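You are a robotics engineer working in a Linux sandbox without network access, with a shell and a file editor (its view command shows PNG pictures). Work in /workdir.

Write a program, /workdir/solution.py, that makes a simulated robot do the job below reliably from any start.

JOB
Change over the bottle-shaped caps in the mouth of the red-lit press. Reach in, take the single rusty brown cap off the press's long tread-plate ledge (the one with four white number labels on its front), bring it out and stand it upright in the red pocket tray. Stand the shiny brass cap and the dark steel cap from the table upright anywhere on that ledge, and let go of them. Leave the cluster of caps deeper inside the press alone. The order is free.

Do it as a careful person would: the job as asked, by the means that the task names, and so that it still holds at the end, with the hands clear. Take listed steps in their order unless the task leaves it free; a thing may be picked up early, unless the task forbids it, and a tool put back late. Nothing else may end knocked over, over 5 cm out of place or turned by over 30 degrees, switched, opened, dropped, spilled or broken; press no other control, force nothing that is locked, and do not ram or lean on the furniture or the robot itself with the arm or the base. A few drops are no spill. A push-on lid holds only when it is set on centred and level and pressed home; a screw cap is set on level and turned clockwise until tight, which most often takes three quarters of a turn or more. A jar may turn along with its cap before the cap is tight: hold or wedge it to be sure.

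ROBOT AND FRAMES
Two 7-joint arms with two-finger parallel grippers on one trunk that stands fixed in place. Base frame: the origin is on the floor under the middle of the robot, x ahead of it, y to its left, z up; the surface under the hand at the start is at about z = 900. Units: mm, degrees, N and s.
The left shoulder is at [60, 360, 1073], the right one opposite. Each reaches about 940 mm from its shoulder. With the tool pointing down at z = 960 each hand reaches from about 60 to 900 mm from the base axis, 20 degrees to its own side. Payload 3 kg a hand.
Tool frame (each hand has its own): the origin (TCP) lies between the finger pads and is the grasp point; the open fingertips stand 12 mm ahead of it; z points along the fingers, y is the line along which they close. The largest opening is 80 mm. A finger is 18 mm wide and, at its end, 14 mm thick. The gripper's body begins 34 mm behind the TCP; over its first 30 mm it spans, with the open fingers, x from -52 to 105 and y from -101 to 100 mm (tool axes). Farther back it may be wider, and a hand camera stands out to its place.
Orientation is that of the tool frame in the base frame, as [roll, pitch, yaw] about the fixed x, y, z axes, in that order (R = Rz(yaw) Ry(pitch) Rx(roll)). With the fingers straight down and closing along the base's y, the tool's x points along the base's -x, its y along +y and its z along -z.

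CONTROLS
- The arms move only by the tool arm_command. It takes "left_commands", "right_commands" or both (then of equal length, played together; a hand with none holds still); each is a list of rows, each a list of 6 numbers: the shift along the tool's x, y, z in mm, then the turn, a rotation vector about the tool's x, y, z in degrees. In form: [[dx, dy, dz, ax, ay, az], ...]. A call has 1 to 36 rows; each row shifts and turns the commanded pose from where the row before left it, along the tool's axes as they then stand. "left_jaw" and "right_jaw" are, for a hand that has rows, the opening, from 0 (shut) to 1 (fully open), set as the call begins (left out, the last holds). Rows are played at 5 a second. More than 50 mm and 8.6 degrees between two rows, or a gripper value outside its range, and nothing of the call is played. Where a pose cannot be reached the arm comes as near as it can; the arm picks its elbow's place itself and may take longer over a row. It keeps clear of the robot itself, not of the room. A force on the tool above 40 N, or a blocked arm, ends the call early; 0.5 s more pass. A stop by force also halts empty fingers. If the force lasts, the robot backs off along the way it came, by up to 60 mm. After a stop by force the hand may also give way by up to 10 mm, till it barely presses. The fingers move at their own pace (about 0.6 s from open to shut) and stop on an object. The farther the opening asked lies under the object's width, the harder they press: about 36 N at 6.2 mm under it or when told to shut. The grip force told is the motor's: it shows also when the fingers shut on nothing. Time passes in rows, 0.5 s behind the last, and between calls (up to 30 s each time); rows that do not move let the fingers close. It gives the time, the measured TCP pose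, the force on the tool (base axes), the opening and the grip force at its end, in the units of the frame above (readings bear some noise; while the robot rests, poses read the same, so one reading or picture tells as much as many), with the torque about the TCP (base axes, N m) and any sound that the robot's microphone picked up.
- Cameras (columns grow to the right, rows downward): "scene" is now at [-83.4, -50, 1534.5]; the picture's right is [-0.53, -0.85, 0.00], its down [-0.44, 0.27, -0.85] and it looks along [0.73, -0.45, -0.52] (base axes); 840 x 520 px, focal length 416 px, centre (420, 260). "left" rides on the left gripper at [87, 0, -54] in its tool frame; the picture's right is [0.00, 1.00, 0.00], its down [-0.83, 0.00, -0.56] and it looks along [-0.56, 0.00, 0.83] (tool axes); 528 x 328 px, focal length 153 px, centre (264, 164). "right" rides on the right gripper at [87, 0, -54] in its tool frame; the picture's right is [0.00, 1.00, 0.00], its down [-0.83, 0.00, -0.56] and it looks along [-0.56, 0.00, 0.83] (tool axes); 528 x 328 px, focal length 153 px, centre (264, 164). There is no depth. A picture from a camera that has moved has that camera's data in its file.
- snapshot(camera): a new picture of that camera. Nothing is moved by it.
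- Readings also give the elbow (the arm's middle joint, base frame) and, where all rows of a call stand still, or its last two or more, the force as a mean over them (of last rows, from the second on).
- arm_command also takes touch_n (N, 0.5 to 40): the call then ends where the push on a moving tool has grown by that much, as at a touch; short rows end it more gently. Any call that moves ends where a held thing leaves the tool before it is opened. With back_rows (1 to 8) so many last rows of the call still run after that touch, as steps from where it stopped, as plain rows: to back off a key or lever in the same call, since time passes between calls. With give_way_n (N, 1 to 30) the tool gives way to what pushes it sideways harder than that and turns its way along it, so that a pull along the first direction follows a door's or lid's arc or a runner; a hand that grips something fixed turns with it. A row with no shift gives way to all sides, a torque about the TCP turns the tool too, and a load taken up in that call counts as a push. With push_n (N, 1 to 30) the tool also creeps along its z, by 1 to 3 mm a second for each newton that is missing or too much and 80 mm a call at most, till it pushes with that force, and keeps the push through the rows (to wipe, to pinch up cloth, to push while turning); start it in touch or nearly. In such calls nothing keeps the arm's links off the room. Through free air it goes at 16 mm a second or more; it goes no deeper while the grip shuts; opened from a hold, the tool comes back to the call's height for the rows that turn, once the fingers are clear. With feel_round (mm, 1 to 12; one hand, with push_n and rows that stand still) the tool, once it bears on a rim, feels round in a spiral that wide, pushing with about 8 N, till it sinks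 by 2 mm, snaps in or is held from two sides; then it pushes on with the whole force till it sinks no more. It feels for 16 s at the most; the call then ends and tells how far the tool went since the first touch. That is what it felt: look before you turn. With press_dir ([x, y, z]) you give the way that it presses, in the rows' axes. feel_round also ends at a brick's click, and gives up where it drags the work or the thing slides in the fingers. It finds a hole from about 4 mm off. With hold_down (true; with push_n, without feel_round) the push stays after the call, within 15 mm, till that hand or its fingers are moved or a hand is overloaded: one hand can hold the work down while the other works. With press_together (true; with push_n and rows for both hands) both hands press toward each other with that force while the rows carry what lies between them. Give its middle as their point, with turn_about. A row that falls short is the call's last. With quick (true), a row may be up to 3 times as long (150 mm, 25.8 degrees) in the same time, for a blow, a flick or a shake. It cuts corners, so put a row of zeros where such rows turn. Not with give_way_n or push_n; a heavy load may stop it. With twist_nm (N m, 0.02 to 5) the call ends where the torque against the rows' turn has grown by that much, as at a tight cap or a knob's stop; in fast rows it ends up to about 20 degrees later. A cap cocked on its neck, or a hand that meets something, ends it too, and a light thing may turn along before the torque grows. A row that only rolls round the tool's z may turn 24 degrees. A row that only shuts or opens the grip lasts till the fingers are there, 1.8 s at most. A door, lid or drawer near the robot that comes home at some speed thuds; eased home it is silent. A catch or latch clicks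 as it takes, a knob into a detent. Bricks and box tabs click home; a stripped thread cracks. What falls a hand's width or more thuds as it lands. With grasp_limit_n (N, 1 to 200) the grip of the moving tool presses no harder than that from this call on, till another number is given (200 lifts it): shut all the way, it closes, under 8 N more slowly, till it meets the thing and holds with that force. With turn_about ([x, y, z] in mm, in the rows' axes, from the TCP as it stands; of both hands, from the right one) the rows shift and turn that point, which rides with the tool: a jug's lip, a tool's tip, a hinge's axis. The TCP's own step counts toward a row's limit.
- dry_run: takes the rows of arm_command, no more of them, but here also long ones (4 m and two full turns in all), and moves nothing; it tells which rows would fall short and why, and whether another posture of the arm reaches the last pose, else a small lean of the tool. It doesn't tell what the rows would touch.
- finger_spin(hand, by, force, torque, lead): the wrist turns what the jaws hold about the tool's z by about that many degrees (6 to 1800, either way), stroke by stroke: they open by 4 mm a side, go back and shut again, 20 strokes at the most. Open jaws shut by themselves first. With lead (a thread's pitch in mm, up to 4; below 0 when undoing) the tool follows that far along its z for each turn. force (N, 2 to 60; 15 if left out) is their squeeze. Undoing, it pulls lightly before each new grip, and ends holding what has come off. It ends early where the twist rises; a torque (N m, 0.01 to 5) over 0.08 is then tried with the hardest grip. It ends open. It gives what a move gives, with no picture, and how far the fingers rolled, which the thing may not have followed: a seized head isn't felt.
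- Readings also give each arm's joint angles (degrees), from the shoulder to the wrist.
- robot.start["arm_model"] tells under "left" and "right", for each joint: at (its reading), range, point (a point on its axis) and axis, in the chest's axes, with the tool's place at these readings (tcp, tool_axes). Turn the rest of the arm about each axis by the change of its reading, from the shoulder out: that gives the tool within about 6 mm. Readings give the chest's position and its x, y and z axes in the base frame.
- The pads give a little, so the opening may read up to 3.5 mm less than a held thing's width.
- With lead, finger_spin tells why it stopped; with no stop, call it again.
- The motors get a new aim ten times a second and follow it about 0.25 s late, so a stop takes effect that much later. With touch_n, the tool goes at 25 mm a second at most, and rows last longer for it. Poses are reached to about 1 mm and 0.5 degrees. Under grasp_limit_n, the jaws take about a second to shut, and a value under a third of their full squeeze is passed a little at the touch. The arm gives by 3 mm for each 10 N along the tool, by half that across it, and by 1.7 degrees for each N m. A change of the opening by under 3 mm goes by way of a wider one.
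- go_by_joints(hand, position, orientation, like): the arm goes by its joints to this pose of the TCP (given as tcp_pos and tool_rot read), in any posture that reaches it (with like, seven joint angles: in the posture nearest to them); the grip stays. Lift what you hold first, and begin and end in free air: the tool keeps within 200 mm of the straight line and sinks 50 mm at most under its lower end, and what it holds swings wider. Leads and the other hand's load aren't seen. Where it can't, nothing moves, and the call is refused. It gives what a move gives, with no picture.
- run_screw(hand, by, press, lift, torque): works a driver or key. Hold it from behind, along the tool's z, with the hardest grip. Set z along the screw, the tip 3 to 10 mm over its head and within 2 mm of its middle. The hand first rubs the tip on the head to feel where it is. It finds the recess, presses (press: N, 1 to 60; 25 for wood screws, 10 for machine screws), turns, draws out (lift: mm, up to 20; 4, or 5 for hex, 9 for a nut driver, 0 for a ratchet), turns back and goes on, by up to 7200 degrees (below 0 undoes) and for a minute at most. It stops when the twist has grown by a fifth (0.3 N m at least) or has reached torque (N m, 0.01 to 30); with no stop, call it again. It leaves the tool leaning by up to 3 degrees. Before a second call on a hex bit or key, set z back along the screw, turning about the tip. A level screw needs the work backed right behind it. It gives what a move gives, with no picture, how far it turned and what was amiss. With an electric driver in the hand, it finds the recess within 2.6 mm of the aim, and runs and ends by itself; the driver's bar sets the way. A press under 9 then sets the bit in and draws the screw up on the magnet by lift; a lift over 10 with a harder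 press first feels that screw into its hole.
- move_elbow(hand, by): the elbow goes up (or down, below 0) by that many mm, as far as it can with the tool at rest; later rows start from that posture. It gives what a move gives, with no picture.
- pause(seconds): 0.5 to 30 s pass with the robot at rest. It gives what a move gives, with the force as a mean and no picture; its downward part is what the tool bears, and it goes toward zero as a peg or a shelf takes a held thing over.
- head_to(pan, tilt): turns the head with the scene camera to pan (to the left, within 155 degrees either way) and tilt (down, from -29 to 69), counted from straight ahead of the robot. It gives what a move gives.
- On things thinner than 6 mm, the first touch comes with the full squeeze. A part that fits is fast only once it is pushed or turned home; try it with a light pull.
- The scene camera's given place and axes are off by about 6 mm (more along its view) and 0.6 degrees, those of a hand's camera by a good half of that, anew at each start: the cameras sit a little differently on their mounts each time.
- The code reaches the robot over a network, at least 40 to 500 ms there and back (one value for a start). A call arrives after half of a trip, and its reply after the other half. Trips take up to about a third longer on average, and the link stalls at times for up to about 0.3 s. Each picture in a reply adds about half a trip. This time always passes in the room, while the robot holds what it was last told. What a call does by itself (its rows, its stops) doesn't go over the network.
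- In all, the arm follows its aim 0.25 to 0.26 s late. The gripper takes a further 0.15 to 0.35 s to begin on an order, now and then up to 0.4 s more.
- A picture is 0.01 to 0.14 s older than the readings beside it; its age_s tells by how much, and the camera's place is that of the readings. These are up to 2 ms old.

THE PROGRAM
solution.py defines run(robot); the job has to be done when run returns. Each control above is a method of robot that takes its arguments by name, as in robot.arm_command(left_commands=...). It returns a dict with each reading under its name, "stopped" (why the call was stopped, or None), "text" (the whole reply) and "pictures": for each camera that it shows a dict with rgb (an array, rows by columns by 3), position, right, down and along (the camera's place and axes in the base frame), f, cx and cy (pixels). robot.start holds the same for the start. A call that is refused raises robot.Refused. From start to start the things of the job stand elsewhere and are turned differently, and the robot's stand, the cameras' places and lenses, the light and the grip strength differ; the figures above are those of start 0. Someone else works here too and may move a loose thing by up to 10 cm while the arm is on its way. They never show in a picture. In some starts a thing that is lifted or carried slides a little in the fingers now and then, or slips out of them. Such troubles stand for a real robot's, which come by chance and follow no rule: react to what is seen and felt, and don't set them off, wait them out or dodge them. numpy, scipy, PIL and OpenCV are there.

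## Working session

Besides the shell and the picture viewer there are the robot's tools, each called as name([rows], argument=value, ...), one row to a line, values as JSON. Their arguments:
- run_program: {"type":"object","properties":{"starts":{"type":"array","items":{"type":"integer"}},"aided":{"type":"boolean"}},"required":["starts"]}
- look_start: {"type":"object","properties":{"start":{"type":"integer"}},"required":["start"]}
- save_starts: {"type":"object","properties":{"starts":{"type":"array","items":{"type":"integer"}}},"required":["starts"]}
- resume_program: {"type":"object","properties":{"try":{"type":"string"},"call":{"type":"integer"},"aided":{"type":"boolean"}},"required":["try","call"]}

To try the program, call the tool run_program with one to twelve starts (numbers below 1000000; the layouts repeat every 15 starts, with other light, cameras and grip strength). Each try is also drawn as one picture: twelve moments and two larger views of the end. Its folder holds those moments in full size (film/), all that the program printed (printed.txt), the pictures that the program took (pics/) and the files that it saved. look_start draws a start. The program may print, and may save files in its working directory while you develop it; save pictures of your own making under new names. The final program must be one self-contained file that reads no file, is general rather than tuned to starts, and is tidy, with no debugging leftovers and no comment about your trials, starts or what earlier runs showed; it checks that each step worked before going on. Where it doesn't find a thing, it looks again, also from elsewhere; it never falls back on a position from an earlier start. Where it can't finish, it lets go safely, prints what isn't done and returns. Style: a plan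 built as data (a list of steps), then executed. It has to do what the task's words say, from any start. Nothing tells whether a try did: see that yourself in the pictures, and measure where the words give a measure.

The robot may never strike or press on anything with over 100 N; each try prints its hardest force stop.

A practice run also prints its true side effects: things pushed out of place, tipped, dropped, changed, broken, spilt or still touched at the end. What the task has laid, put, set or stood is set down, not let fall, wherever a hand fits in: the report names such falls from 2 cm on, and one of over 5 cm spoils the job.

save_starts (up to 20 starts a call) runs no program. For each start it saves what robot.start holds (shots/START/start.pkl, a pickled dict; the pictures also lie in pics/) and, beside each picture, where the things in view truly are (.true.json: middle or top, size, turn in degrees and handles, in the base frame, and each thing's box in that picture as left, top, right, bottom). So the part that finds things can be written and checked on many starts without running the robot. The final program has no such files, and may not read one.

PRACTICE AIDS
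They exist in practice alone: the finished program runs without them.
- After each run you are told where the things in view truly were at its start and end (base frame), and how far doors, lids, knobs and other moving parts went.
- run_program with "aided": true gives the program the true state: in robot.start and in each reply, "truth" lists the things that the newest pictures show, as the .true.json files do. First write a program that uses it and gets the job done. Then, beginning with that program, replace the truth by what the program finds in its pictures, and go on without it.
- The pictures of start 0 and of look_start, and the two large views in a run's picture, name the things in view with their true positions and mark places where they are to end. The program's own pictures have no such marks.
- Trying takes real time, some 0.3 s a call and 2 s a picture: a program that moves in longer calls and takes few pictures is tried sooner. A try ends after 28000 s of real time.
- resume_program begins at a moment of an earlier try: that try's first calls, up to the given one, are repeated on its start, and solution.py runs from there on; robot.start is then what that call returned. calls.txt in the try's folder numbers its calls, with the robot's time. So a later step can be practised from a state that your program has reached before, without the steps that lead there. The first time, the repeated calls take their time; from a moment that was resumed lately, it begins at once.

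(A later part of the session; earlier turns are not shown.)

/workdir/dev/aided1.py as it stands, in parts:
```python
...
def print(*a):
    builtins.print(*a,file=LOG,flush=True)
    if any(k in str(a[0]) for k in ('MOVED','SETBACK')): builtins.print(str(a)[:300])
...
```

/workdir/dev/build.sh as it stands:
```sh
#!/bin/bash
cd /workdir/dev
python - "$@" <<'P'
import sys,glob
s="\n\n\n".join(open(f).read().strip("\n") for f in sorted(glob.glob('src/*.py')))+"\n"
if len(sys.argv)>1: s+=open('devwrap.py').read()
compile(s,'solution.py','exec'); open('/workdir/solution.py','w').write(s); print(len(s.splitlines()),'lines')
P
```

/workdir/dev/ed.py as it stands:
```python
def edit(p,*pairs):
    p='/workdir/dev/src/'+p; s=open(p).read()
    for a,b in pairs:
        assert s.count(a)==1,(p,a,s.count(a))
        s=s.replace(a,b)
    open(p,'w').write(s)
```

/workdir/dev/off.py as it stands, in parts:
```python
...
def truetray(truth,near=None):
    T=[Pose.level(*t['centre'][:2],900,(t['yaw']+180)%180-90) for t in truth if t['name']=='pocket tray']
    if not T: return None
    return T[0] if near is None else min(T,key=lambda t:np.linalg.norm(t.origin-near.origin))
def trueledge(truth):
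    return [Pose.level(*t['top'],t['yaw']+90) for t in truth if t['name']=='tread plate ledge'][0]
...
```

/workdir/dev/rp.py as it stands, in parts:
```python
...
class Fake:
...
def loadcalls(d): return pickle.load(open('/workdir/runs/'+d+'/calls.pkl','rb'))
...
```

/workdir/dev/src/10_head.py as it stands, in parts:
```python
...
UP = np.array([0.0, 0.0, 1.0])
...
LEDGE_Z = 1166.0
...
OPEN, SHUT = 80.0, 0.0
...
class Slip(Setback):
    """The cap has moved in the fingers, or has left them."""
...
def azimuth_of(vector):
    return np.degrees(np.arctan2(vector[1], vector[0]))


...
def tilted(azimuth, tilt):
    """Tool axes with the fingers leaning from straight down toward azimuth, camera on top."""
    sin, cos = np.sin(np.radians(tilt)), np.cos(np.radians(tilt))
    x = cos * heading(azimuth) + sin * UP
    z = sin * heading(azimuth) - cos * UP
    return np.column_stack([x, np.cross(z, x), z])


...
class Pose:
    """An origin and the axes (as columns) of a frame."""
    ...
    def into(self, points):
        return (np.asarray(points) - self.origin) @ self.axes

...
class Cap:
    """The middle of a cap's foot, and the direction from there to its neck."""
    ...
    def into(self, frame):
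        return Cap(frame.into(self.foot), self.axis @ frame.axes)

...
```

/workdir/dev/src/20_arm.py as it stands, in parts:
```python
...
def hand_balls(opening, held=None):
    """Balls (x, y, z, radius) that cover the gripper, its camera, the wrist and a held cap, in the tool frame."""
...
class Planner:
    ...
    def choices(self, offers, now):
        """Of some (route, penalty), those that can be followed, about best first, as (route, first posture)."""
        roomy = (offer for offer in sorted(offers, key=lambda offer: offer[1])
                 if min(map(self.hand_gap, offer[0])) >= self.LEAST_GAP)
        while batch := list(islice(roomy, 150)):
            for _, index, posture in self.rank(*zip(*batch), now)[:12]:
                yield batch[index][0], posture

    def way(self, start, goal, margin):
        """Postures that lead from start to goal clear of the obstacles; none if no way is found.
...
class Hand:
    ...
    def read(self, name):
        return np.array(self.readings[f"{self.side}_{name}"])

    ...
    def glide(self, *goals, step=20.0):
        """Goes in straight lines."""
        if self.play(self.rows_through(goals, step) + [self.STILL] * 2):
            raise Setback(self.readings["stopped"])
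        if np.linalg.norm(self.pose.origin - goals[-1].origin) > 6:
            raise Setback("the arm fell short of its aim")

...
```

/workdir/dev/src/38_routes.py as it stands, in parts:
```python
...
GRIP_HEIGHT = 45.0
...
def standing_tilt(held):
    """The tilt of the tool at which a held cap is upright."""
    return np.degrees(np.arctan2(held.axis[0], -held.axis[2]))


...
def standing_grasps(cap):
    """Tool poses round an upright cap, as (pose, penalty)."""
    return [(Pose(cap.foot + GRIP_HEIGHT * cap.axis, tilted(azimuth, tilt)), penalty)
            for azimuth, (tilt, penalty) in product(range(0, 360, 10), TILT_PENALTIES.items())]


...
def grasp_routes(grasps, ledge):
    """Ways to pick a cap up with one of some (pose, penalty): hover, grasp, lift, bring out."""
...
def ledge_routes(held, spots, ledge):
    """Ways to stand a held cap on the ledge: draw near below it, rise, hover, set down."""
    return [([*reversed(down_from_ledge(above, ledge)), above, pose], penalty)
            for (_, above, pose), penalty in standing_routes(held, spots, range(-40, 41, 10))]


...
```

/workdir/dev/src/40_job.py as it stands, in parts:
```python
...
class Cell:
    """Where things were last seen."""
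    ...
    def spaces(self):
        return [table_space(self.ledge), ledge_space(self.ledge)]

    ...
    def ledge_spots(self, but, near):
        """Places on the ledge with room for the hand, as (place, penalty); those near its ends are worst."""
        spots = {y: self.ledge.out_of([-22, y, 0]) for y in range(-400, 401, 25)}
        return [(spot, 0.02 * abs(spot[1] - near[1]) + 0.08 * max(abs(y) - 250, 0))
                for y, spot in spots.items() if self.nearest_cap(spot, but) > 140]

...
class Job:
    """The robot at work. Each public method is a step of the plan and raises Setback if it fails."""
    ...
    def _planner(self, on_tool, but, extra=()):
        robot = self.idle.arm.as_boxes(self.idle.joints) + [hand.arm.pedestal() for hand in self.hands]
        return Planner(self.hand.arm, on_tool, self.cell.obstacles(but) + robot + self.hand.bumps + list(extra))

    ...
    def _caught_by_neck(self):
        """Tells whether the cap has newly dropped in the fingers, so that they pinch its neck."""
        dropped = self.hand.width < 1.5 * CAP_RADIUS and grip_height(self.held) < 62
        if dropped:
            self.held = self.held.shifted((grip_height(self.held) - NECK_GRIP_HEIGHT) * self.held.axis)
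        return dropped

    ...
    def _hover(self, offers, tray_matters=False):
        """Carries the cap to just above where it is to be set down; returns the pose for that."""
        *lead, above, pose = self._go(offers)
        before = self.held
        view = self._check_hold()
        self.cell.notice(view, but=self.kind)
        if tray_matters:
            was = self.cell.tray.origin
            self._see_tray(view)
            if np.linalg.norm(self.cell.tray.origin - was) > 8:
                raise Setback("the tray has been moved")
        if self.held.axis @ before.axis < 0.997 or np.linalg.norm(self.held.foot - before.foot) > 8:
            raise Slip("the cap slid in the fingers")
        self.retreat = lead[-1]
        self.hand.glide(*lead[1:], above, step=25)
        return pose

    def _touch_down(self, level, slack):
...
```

```bash
cd /workdir/dev; cat src/34_caps.py; cat rp.py; ls runs | tail -40
```

```text
# -------------------------------------------------------------------- caps

CAP_PROFILE = np.array([(0, 18.2), (50, 18.2), (54, 17), (58, 14.5), (61, 11), (62.5, 9), (64, 9), (64.5, 7), (78, 7)]).T
CAP_PARTS = [(4.0, 63.0), (62.0, 78.0)]
# How far inside the outlines of body and neck their colour ends; the steel cap's neck is bare, bright metal.
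COLOUR_INSETS = {"rusty": (0.0, 0.0), "brass": (0.5, 0.5), "steel": (1.5, -1.0)}
BORE_RADIUS = 2.6
NECK_RADIUS = 7.0
RESTING_BONUS = 0.04    # a cap that stands or lies flat is likelier than one that leans on something

# The ways in which a cap's pose may be varied in a fit: shifts and turns, by columns.
SLIDES = np.eye(6)[:, :2]
SLIDES_AND_SWIVELS = np.eye(6)[:, [0, 1, 5]]
MOVES_FREELY = np.eye(6)


def tints(view):
    """Red over green, green over blue, and brightness, as logarithms and against the table's grey."""
    red, green, blue = np.moveaxis(np.log((blur(view.rgb, 0.7) + 4) / (view.grey + 4)), -1, 0)
    return red - green, green - blue, green


def cap_colour(view, kind, height):
    """For each pixel, from 0 to 1, how much it has that cap's colour in the light at a height."""
    red, yellow, bright = tints(view)
    on_ledge = height > LEDGE_Z - 50
    glow = 0.0 if on_ledge else view.glow
    if kind == "rusty":
        return (ramp(yellow - 0.08 * red, 0.11, 0.19) * ramp(red - yellow, -0.08, 0.0)
                * ramp(red - 0.6 * glow, 1.1, 0.9) * ramp(yellow, 0.8, 0.7) * ramp(bright - 0.5 * red, -0.2, -0.4))
    if kind == "brass":
        return ramp(yellow - 0.3 * red, 0.22, 0.42) * ramp(yellow - 0.4 * red, 1.3, 1.1) * ramp(red, -0.15, -0.05)
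    dark_or_olive = np.maximum(ramp(bright, -0.15, -0.35), ramp(yellow - np.abs(red), 0.09, 0.15) * (bright < 0.5))
    return (ramp(yellow - 0.1 * red, 0.11, 0.19) * ramp(yellow, 0.45, 0.38)
            * ramp(red, -0.22, -0.12) * ramp(red - 0.9 * (glow + on_ledge), 0.4, 0.2) * dark_or_olive)


def varied(cap, twist):
    return Cap.around(cap.middle + twist[:3], Rotation.from_rotvec(twist[3:], degrees=True).apply(cap.axis))


class Patch:
    """Rays of a view through a square around a place, and how much of a cap's colour each one meets."""

    def __init__(self, view, kind, middle, reach=66.0, step=3.0):
        self.view, self.eye, self.bare_neck = view, view.camera.origin, kind == "steel"
        self.insets = np.array(COLOUR_INSETS[kind])[:, None]
        ahead = unit(middle - self.eye)
        right = unit(np.cross(view.camera.axes[:, 1], ahead))
        points = middle + level_grid((0, 0), reach, step, 0)[..., :2] @ [right, np.cross(ahead, right)]
        colour = sample(cap_colour(view, kind, middle[2]), view.project(points))
        if not self.bare_neck:
            colour = cv2.morphologyEx(colour, cv2.MORPH_CLOSE, cv2.getStructuringElement(cv2.MORPH_ELLIPSE, (5, 5)))
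        shown = view.shows(points)
        self.rays, self.colour = unit(points[shown] - self.eye), colour[shown]
        self.trust = 1 - 0.75 * sample(view.murky, view.project(points[shown]))

    def outlines(self, cap, softness):
        """How much each ray lies within the outlines of the body and of the neck."""
        eye = self.eye - cap.foot
        ranges = (self.rays @ (cap.middle - self.eye))[:, None] + np.linspace(-42, 42, 29)
        height = eye @ cap.axis + ranges * (self.rays @ cap.axis)[:, None]
        radial = np.sqrt(np.abs(eye @ eye + ranges * (ranges + 2 * (self.rays @ eye)[:, None]) - height ** 2))
        beside = radial - np.interp(height, *CAP_PROFILE)
        gaps = [np.maximum(beside, np.maximum(low - height, height - high)).min(1) for low, high in CAP_PARTS]
        return 0.5 - 0.5 * np.tanh((np.array(gaps) + self.insets) / softness)

    def expected(self, cap, softness):
        """The colour that each ray would meet on this cap."""
        body, neck = self.outlines(cap, softness)
        if not self.bare_neck:
            return np.maximum(body, neck)
        return body * (1 - neck) if (self.eye - cap.top) @ cap.axis > 0 else body

    def errors(self, cap, softness):
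        """Colour that is missing within the cap's outline, and (below zero) colour that is found outside it."""
        errors = self.expected(cap, softness) - self.colour
        return np.where(errors > 0, errors, errors * self.trust)

    def agreement(self, cap):
        """1 where the cap's outline holds all of the colour and nothing else."""
        expected = self.expected(cap, 1.0)
        both = np.minimum(expected, self.colour)
        return 2 * both.sum() / ((expected + both + self.trust * (self.colour - both)).sum() + 5)

    def merit(self, cap):
        """The agreement, and a bonus if a bare neck stands out from what is beside it: that tells neck from foot."""
        across = np.outer((-4, -2, 0, 2, 4, -12, 12), unit(np.cross(cap.axis, cap.middle - self.eye)))
        points = cap.foot + np.outer(range(66, 77, 2), cap.axis)[:, None] + across
        colours = np.log(sample(self.view.rgb, self.view.project(points)) + 4)
        contrast = np.abs(colours[:, :5, None] - colours[:, None, 5:]).max(-1).min(-1).mean(-1)
        in_sight = self.view.shows(points).all(1) * np.sqrt(1 - (cap.axis @ unit(cap.middle - self.eye)) ** 2)
        return self.agreement(cap) + 0.3 * np.mean(np.minimum(contrast, 0.6) * in_sight) * self.bare_neck


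def fit_cap(patches, cap, freedoms, softnesses=(8, 6, 4, 3, 2, 1.5, 1.5)):
    """The cap's pose that best explains the patches, and the poorest agreement among them."""
    def errors(trial, softness):
        return np.concatenate([patch.errors(trial, softness) for patch in patches])

    for softness in softnesses:
        now = errors(cap, softness)
        slopes = np.column_stack([(errors(varied(cap, 0.3 * way), softness) - now) / 0.3 for way in freedoms.T])
        weighted = slopes * np.where(now > 0, 0.5, 1.0)[:, None]
        change = np.linalg.solve(weighted.T @ slopes + 2e-3 * np.eye(freedoms.shape[1]), weighted.T @ now)
        cap = varied(cap, -freedoms @ change)
    return cap, min(patch.agreement(cap) for patch in patches)


def blobs(colour):
    """The middle pixels and areas of the spots of a colour."""
    count, _, stats, middles = cv2.connectedComponentsWithStats(np.uint8(blur(colour, 1.5) > 0.5))
    return [(middles[k], stats[k, cv2.CC_STAT_AREA]) for k in range(1, count)]


def resting_caps(view, kind, level, space):
    """The caps that may stand or lie at a level, inside a space, as (cap, agreement)."""
    found, colour = [], cap_colour(view, kind, level)
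    for pixel, area in blobs(colour * view.clear * (1 - view.murky)):
        middle = view.on_level(pixel, level + 25)
        local = view.camera.into(middle)
        size = area * local[2] ** 3 / np.linalg.norm(local) / view.focal ** 2
        if space.distance(middle) > 0 or not 200 < size < 4500:
            continue
        patches = [Patch(view, kind, middle, step=4.0)]
        found.append(fit_cap(patches, Cap(view.on_level(pixel, level + 34) - 34 * UP, UP), SLIDES))
        lying = view.on_level(pixel, level + CAP_RADIUS)
        guess = max((Cap(lying - 32 * heading(yaw), heading(yaw)) for yaw in range(0, 360, 20)), key=patches[0].agreement)
        found += [fit_cap(patches, start, SLIDES_AND_SWIVELS) for start in (guess, Cap(guess.top, -guess.axis))]
    return found


def cap_from_views(views, kind, near):
    """The pose, however it leans, of a cap that was seen from several sides, and the agreement."""
    patches = [Patch(view, kind, near.middle, step=2.5) for view in views]

    def fitted(middle, axis, freedoms, bonus=0.0):
        cap, agreement = fit_cap(patches, Cap.around(middle, axis), freedoms)
        return bonus + np.mean([patch.merit(cap) for patch in patches]), cap, agreement

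    axes = [near.axis, -near.axis] + [unit(heading(yaw) + 0.3 * UP) for yaw in range(0, 360, 90)]
    free = max((fitted(near.middle, axis, MOVES_FREELY) for axis in axes), key=itemgetter(0))
    flat = heading(azimuth_of(free[1].axis))
    floor = free[1].middle * LEVEL + UP * (LEDGE_Z if near.middle[2] > LEDGE_Z else TABLE_Z)
    resting = [fitted(floor + CAP_RADIUS * UP, way * flat, SLIDES_AND_SWIVELS, RESTING_BONUS) for way in (1, -1)]
    resting.append(fitted(floor + CAP_HEIGHT / 2 * UP, UP, SLIDES, RESTING_BONUS))
    return max(resting + [free], key=itemgetter(0))[1:]


def find_top(view, cap, sideways, lengthways=0.0):
    """The middle of a cap's top face, seen from close above, by the rims of its bore and neck; or None.

    It is looked for within so many mm of where cap has it, across and along the line of sight.
    """
    bright = np.log(blur(view.rgb.mean(-1), 0.5) + 8)
    top = cap.top
    sight = unit(top - view.camera.origin)
    across = unit(np.cross(cap.axis, view.camera.axes[:, 1]))
    face = np.array([across, np.cross(cap.axis, across)])
    spokes = np.array([heading(angle)[:2] for angle in range(0, 360, 15)]) @ face

    def step_at(tops, radius):
        inner, outer = (sample(bright, view.project(tops[:, None] + spokes * (radius + d))) for d in (-0.45, 0.45))
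        return np.tanh((outer - inner) / 0.25)

    for reach, depth, step in ((sideways, lengthways, 0.5), (0.6, 0.0, 0.1)):
        flat = level_grid((0, 0), reach, step, 0)[..., :2].reshape(-1, 2) @ face
        tops = np.vstack([top + flat + sight * d for d in np.arange(0, depth + 1, 5.0)])
        bore, rim = step_at(tops, BORE_RADIUS).mean(1), np.abs(step_at(tops, NECK_RADIUS)).mean(1)
        best = np.argmax(bore + rim)
        top = tops[best]
    if bore[best] < 0.6 or rim[best] < 0.4:
        return None
    sight = top - view.camera.origin
    return top - sight * ((top - cap.top) @ cap.axis) / (sight @ cap.axis)


def held_cap(view, kind, tool, before):
    """Where a cap sits in the fingers, given where it sat before (both in the tool frame); or None."""
    cap = before.out_of(tool)
    top = find_top(view, cap, 4)
    if top is not None and abs((top - cap.top) @ np.cross(tool.axes[:, 1], cap.axis)) < 1.8:
        return cap.shifted(top - cap.top).into(tool)
    top = find_top(view, cap, 16, 20)
    if top is None:
        return None
    patch = Patch(view, kind, cap.foot + 50 * cap.axis, 40, 1.5)
    sight = unit(top - view.camera.origin)
    axes = Rotation.from_rotvec(np.outer(np.arange(-39, 40, 3), tool.axes[:, 1]), degrees=True).apply(cap.axis)
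    slid = [Cap(top + sight * depth - axis * CAP_HEIGHT, axis) for depth in range(-4, 29, 2) for axis in axes]
    return max(slid, key=patch.agreement).into(tool)


class Clutter:
    """The green things on the table (a sponge, another tray), mapped as an obstacle."""
    REACH, STEP = 900.0, 6.0

    def __init__(self, middle):
        self.grid = level_grid(middle, self.REACH, self.STEP, TABLE_Z + 20)
        self.taken = np.zeros(self.grid.shape[:2], np.uint8)
        self.nearest = np.full(self.taken.shape, self.REACH)

    def update(self, view):
        red, yellow, bright = tints(view)
        green = (red < -0.2) & (yellow > 0.12) & (bright < 0.25)
        bare = (np.abs(red) < 0.1) & (np.abs(yellow) < 0.08)
        seen = view.shows(self.grid) & (unit(view.camera.origin - self.grid)[..., 2] > 0.55)
        for colour, taken in ((bare, 0), (green, 1)):
            cells = np.uint8(sample(np.float32(colour), view.project(self.grid)) > 0.5)
            self._mark(seen & (cv2.morphologyEx(cells, cv2.MORPH_OPEN, np.ones((3, 3))) > 0), taken)

    def make_way(self, cap):
        """The map errs on the large side; where a cap lies, there is room for the shut fingers."""
        spine = cap.foot + np.outer(np.linspace(-10, CAP_HEIGHT + 10, 12), cap.axis)
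        self._mark(np.linalg.norm((self.grid[:, :, None] - spine) * LEVEL, axis=-1).min(-1) < CAP_RADIUS + 9, 0)

    def _mark(self, cells, taken):
        self.taken[cells] = taken
        if self.taken.any():
            self.nearest = distance_transform_edt(1 - self.taken) * self.STEP

    def distance(self, points):
        cells = np.clip((points - self.grid[0, 0])[..., :2] / self.STEP, 0, len(self.grid) - 1)
        beside, above = sample(self.nearest, cells[..., ::-1]), points[..., 2] - TABLE_Z - TRAY_HEIGHT
        return np.where(beside > 0, np.hypot(beside, np.maximum(above, 0)), above)


exec(open('/workdir/dev/off.py').read())
class Stop(BaseException): pass
class Fake:
    class Refused(Exception): pass
    def __init__(s,start,calls,upto): s.start,s.calls,s.upto,s.n=start,calls,upto,0
    def __getattr__(s,name):
        def call(**kw):
            if s.n>=s.upto or s.n>=len(s.calls): raise Stop()
            c=s.calls[s.n]; s.n+=1
            if c[0]!=name: print('DIVERGED at',s.n,name,c[0]); raise Stop()
            if c[2]=='refused': raise s.Refused()
            return c[2]
        return call
def loadcalls(d): return pickle.load(open('/workdir/runs/'+d+'/calls.pkl','rb'))
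def replay(d,upto,own=False):
    """replays first upto calls; returns job, frames at the stop"""
    start,calls=loadcalls(d)
    r=Fake(start,calls,upto)
    fn=run
    if own:
        g={'__name__':'sol'}; import types; m=types.ModuleType('sol'); sys.modules['sol']=m
        exec(compile(open('/workdir/runs/'+d+'/solution.py').read(),'sol','exec'),m.__dict__); fn=m._run
    try: fn(r)
    except Stop as e:
        tb=e.__traceback__; fr={}
        while tb: fr[tb.tb_frame.f_code.co_name]=tb.tb_frame.f_locals; tb=tb.tb_next
        return [v for k,v in fr.items() if 'job' in v][0]['job'],fr
def snaps(d):
    """(call number, stack, entry for mkview/toolpose/truecaps)"""
    start,calls=loadcalls(d); last=start; out=[]
    for n,(name,kw,o,st) in enumerate(calls,1):
        if o=='refused': continue
        if 'right_tcp_pos' in o: last=o
        if name=='snapshot': out.append((n,st,dict(pictures=o['pictures'],readings=last,truth=o.get('truth',[]))))
    return outls: cannot access 'runs': No such file or directory
```

```bash
cd /workdir/dev; cat off.py | head -40; ls /workdir/runs | tail -26 | tr '\n' ' '; python - <<'P'
exec(open('/workdir/dev/ed.py').read())
edit('40_job.py',("""        self.retreat = lead[-1]
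        self.hand.glide(*lead[1:], above, step=25)
        return pose
""","""        for waypoint in lead[1:]:
            self.hand.glide(waypoint, step=25)
            self.retreat = waypoint
            if self._caught_by_neck():
                raise Slip("the cap slid down to its neck")
        self.hand.glide(above, step=25)
        return pose
"""))
P
./build.sh dev
```

```text
import sys,pickle,glob,numpy as np,time,os
sys.path.insert(0,'/workdir/dev')
from mont import mont
from PIL import Image
for f in sorted(glob.glob('/workdir/dev/src/*.py')): exec(compile(open(f).read(),f,'exec'))
np.set_printoptions(suppress=True,linewidth=200,precision=2)
NAMES={'rusty':'rusty cap','brass':'brass master cap','steel':'stock steel cap'}
def loadrun(d): return pickle.load(open(d+'/log.pkl','rb'))
def side(e): return list(e['pictures'])[0]
def mkview(e,mount=np.zeros(6),grey=np.full(3,110.)):
    c=side(e); return View(e['pictures'][c],None if c=='scene' else e['readings'][c+'_grip_width'],mount if c!='scene' else np.zeros(6),grey)
def toolpose(e):
    c=side(e); return Pose(np.array(e['readings'][c+'_tcp_pos']),Rotation.from_euler('xyz',e['readings'][c+'_tool_rot'],degrees=True).as_matrix())
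def truetray(truth,near=None):
    T=[Pose.level(*t['centre'][:2],900,(t['yaw']+180)%180-90) for t in truth if t['name']=='pocket tray']
    if not T: return None
    return T[0] if near is None else min(T,key=lambda t:np.linalg.norm(t.origin-near.origin))
def trueledge(truth):
    return [Pose.level(*t['top'],t['yaw']+90) for t in truth if t['name']=='tread plate ledge'][0]
PROFILE=np.array([(0,18.2),(12,18.2),(25,18.2),(38,18.2),(50,18.2),(54,17),(58,14.5),(61,11),(63,9),(64,7),(78,7)],float)
def truecaps(e):
    out={}
    for t in e['truth']:
        for k,n in NAMES.items():
            if t['name']==n and not (t['centre'][0]>1000 and t['centre'][2]<1100): out[k]=t
    return out
def silh(v,cap,grow=0,hmax=99,hmin=-1):
    m=np.zeros(v.rgb.shape[:2],np.uint8)
    a=unit(np.cross(cap.axis,[0.3,0.9,0.1])); b=np.cross(cap.axis,a); t=np.linspace(0,2*np.pi,32)[:,None]
    R=[v.project(cap.foot+cap.axis*h+(r+grow)*(a*np.cos(t)+b*np.sin(t))) for h,r in PROFILE if hmin<=h<=hmax]
    for p,q in zip(R,R[1:]):
        P=np.vstack([p,q])
        if P.min()>-3000: cv2.fillConvexPoly(m,cv2.convexHull(np.round(P*16).astype(np.int32)),1,shift=4)
    return m>0
MOUNTS=pickle.load(open('/workdir/dev/mounts.pkl','rb')); WHITES=pickle.load(open('/workdir/dev/whites.pkl','rb'))
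014_start131 018_start121 019_start121 019_start125 019_start140 019_start141 019_start142 019_start143 019_start144 019_start145 019_start146 019_start147 019_start148 019_start149 020_start101 020_start105 020_start118 020_start121 020_start131 020_start141 020_start150 020_start151 020_start152 020_start153 020_start154 020_start156 1826 lines
```

```bash
cd /workdir/dev; cat > t53.py <<'P'
exec(open('/workdir/dev/rp.py').read())
import re
dirs={}
for d in sorted(os.listdir('/workdir/runs')):
    if d[:3] in('013','014','019','020') and os.path.exists('/workdir/runs/'+d+'/calls.pkl'): dirs[int(d.split('start')[1])%15]=d
for L in sorted(dirs):
    d=dirs[L]; start,calls=loadcalls(d)
    tr=start['truth']; 
    for c in calls:
        if c[2]!='refused' and 'truth' in c[2]: tr=tr+c[2]['truth']
    job=Job(Fake(start,calls,0)); led=trueledge(tr)
    rus=[t for t in tr if t['name']=='rusty cap' and t['centre'][2]>1150 and t['centre'][0]<1000][0]
    tray=truetray(tr)
    if L!=6: job.hand,job.idle=job.hands[1],job.hands[0]
    rd=[c[2] for c in calls[:26] if c[2]!='refused' and 'right_tcp_pos' in c[2]][-1]
    for h in job.hands: h.readings=rd
    job.cell=Cell(tray,led); job.kind='rusty'
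    cap=Cap(np.array([*rus['centre'][:2],LEDGE_Z]),UP); job.cell.caps['rusty']=cap
    def plan(offers,opening=OPEN):
        pl=job._planner(hand_balls(opening),job.kind); tr=job._planner(hand_balls(OPEN,job.held),job.kind if job.held else None,job.cell.spaces())
        for n,(route,q) in enumerate(islice(pl.choices(offers,job.hand.joints),24)):
            if tr.way(job.hand.joints,q,35): return route,q,n
    t=time.time(); r=plan(grasp_routes(standing_grasps(cap),led))
    if r is None: print(L,d,'NO GRASP'); continue
    g=r[0][1]; held=cap.into(g)
    s=f'{L} {d} rusty {cap.foot[:2]} az {azimuth_of(g.axes[:,2]):.0f} tilt {standing_tilt(held):.0f} n{r[2]} out {r[0][3].origin} {time.time()-t:.1f}s'
    job.kind='steel'; del job.cell.caps['rusty']
    for tilt in (45,55,-45,38):
        job.held=Cap(np.zeros(3),UP).into(Pose(GRIP_HEIGHT*UP,tilted(0,tilt)))
        t=time.time(); r=plan(ledge_routes(job.held,job.cell.ledge_spots('steel',job.hand.arm.shoulder),led))
        s+=f' | {tilt}: '+('NO' if r is None else f'y{led.into(r[0][-1].origin)[1]:.0f} az{azimuth_of(r[0][-1].axes[:,2]):.0f} n{r[2]} {time.time()-t:.0f}s')
    print(s,flush=True)
P
python t53.py
```

```text
0 020_start150 rusty [ 953. -471.] az 0 tilt 60 n0 out [ 746. -471. 1253.] 1.7s | 45: y-225 az0 n0 2s | 55: y-200 az20 n0 2s | -45: y-225 az-0 n0 2s | 38: y-225 az0 n0 2s
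1 020_start151 rusty [ 892. -364.] az 0 tilt 45 n0 out [ 746. -364. 1253.] 1.9s | 45: y-250 az0 n0 2s | 55: y-0 az30 n0 2s | -45: y-250 az-0 n0 2s | 38: y-250 az0 n0 2s
2 020_start152 rusty [ 817. -343.] az 0 tilt 45 n0 out [ 696. -343. 1253.] 2.2s | 45: y-250 az0 n0 2s | 55: y-175 az-40 n0 2s | -45: y-225 az10 n0 2s | 38: y-250 az10 n0 2s
3 020_start153 rusty [ 880. -410.] az -10 tilt 45 n0 out [ 696. -410. 1253.] 1.5s | 45: y-250 az0 n0 2s | 55: y-250 az-40 n0 2s | -45: y-250 az-0 n0 2s | 38: y-250 az0 n0 2s
4 020_start154 rusty [ 895. -418.] az -10 tilt 45 n0 out [ 696. -418. 1253.] 1.5s | 45: y-250 az0 n0 2s | 55: y-250 az-40 n0 2s | -45: y-250 az-0 n0 2s | 38: y-250 az0 n0 2s
5 019_start140 rusty [ 829. -411.] az -10 tilt 45 n0 out [ 696. -411. 1253.] 1.9s | 45: y-250 az0 n0 2s | 55: y-250 az-40 n0 2s | -45: y-250 az-0 n0 2s | 38: y-250 az0 n0 2s
6 020_start156 rusty [905. 313.] az 0 tilt 45 n0 out [ 746.  313. 1253.] 1.6s | 45: y-200 az10 n0 2s | 55: y50 az30 n0 2s | -45: y-250 az-0 n0 2s | 38: y-225 az10 n0 2s
7 019_start142 rusty [ 872. -483.] az -10 tilt 45 n0 out [ 696. -483. 1253.] 1.5s | 45: y-200 az0 n0 2s | 55: y-200 az-40 n0 2s | -45: y-200 az-0 n0 2s | 38: y-200 az0 n0 2s
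8 019_start143 rusty [ 917. -368.] az 0 tilt 45 n0 out [ 746. -368. 1253.] 1.5s | 45: y-250 az0 n0 2s | 55: y-125 az30 n0 2s | -45: y-225 az10 n0 2s | 38: y-250 az0 n0 2s
9 019_start144 rusty [ 868. -413.] az -10 tilt 45 n0 out [ 696. -413. 1253.] 1.5s | 45: y-250 az0 n0 2s | 55: y-250 az-40 n0 2s | -45: y-250 az-0 n0 2s | 38: y-250 az0 n0 2s
10 019_start145 rusty [ 835. -330.] az 0 tilt 45 n0 out [ 696. -330. 1253.] 1.9s | 45: y-250 az0 n0 2s | 55: y-250 az-40 n0 2s | -45: y-250 az10 n0 2s | 38: y-250 az0 n0 2s
11 020_start131 rusty [ 912. -269.] az 0 tilt 45 n0 out [ 746. -269. 1253.] 1.6s | 45: y-250 az10 n0 2s | 55: y-100 az30 n0 2s | -45: y-250 az10 n0 2s | 38: y-250 az10 n0 2s
12 019_start147 rusty [ 879. -421.] az -10 tilt 45 n0 out [ 696. -421. 1253.] 1.5s | 45: y-250 az0 n0 2s | 55: y-250 az-40 n0 2s | -45: y-250 az-0 n0 2s | 38: y-250 az0 n0 2s
13 020_start118 rusty [ 867. -273.] az 0 tilt 45 n0 out [ 746. -273. 1253.] 2.2s | 45: y-250 az10 n0 2s | 55: y-100 az30 n0 2s | -45: y-250 az10 n0 1s | 38: y-250 az10 n0 1s
14 019_start149 rusty [ 875. -361.] az 0 tilt 45 n0 out [ 696. -361. 1253.] 1.6s | 45: y-250 az0 n0 2s | 55: y-250 az-40 n0 2s | -45: y-225 az10 n0 2s | 38: y-250 az0 n0 2s
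```

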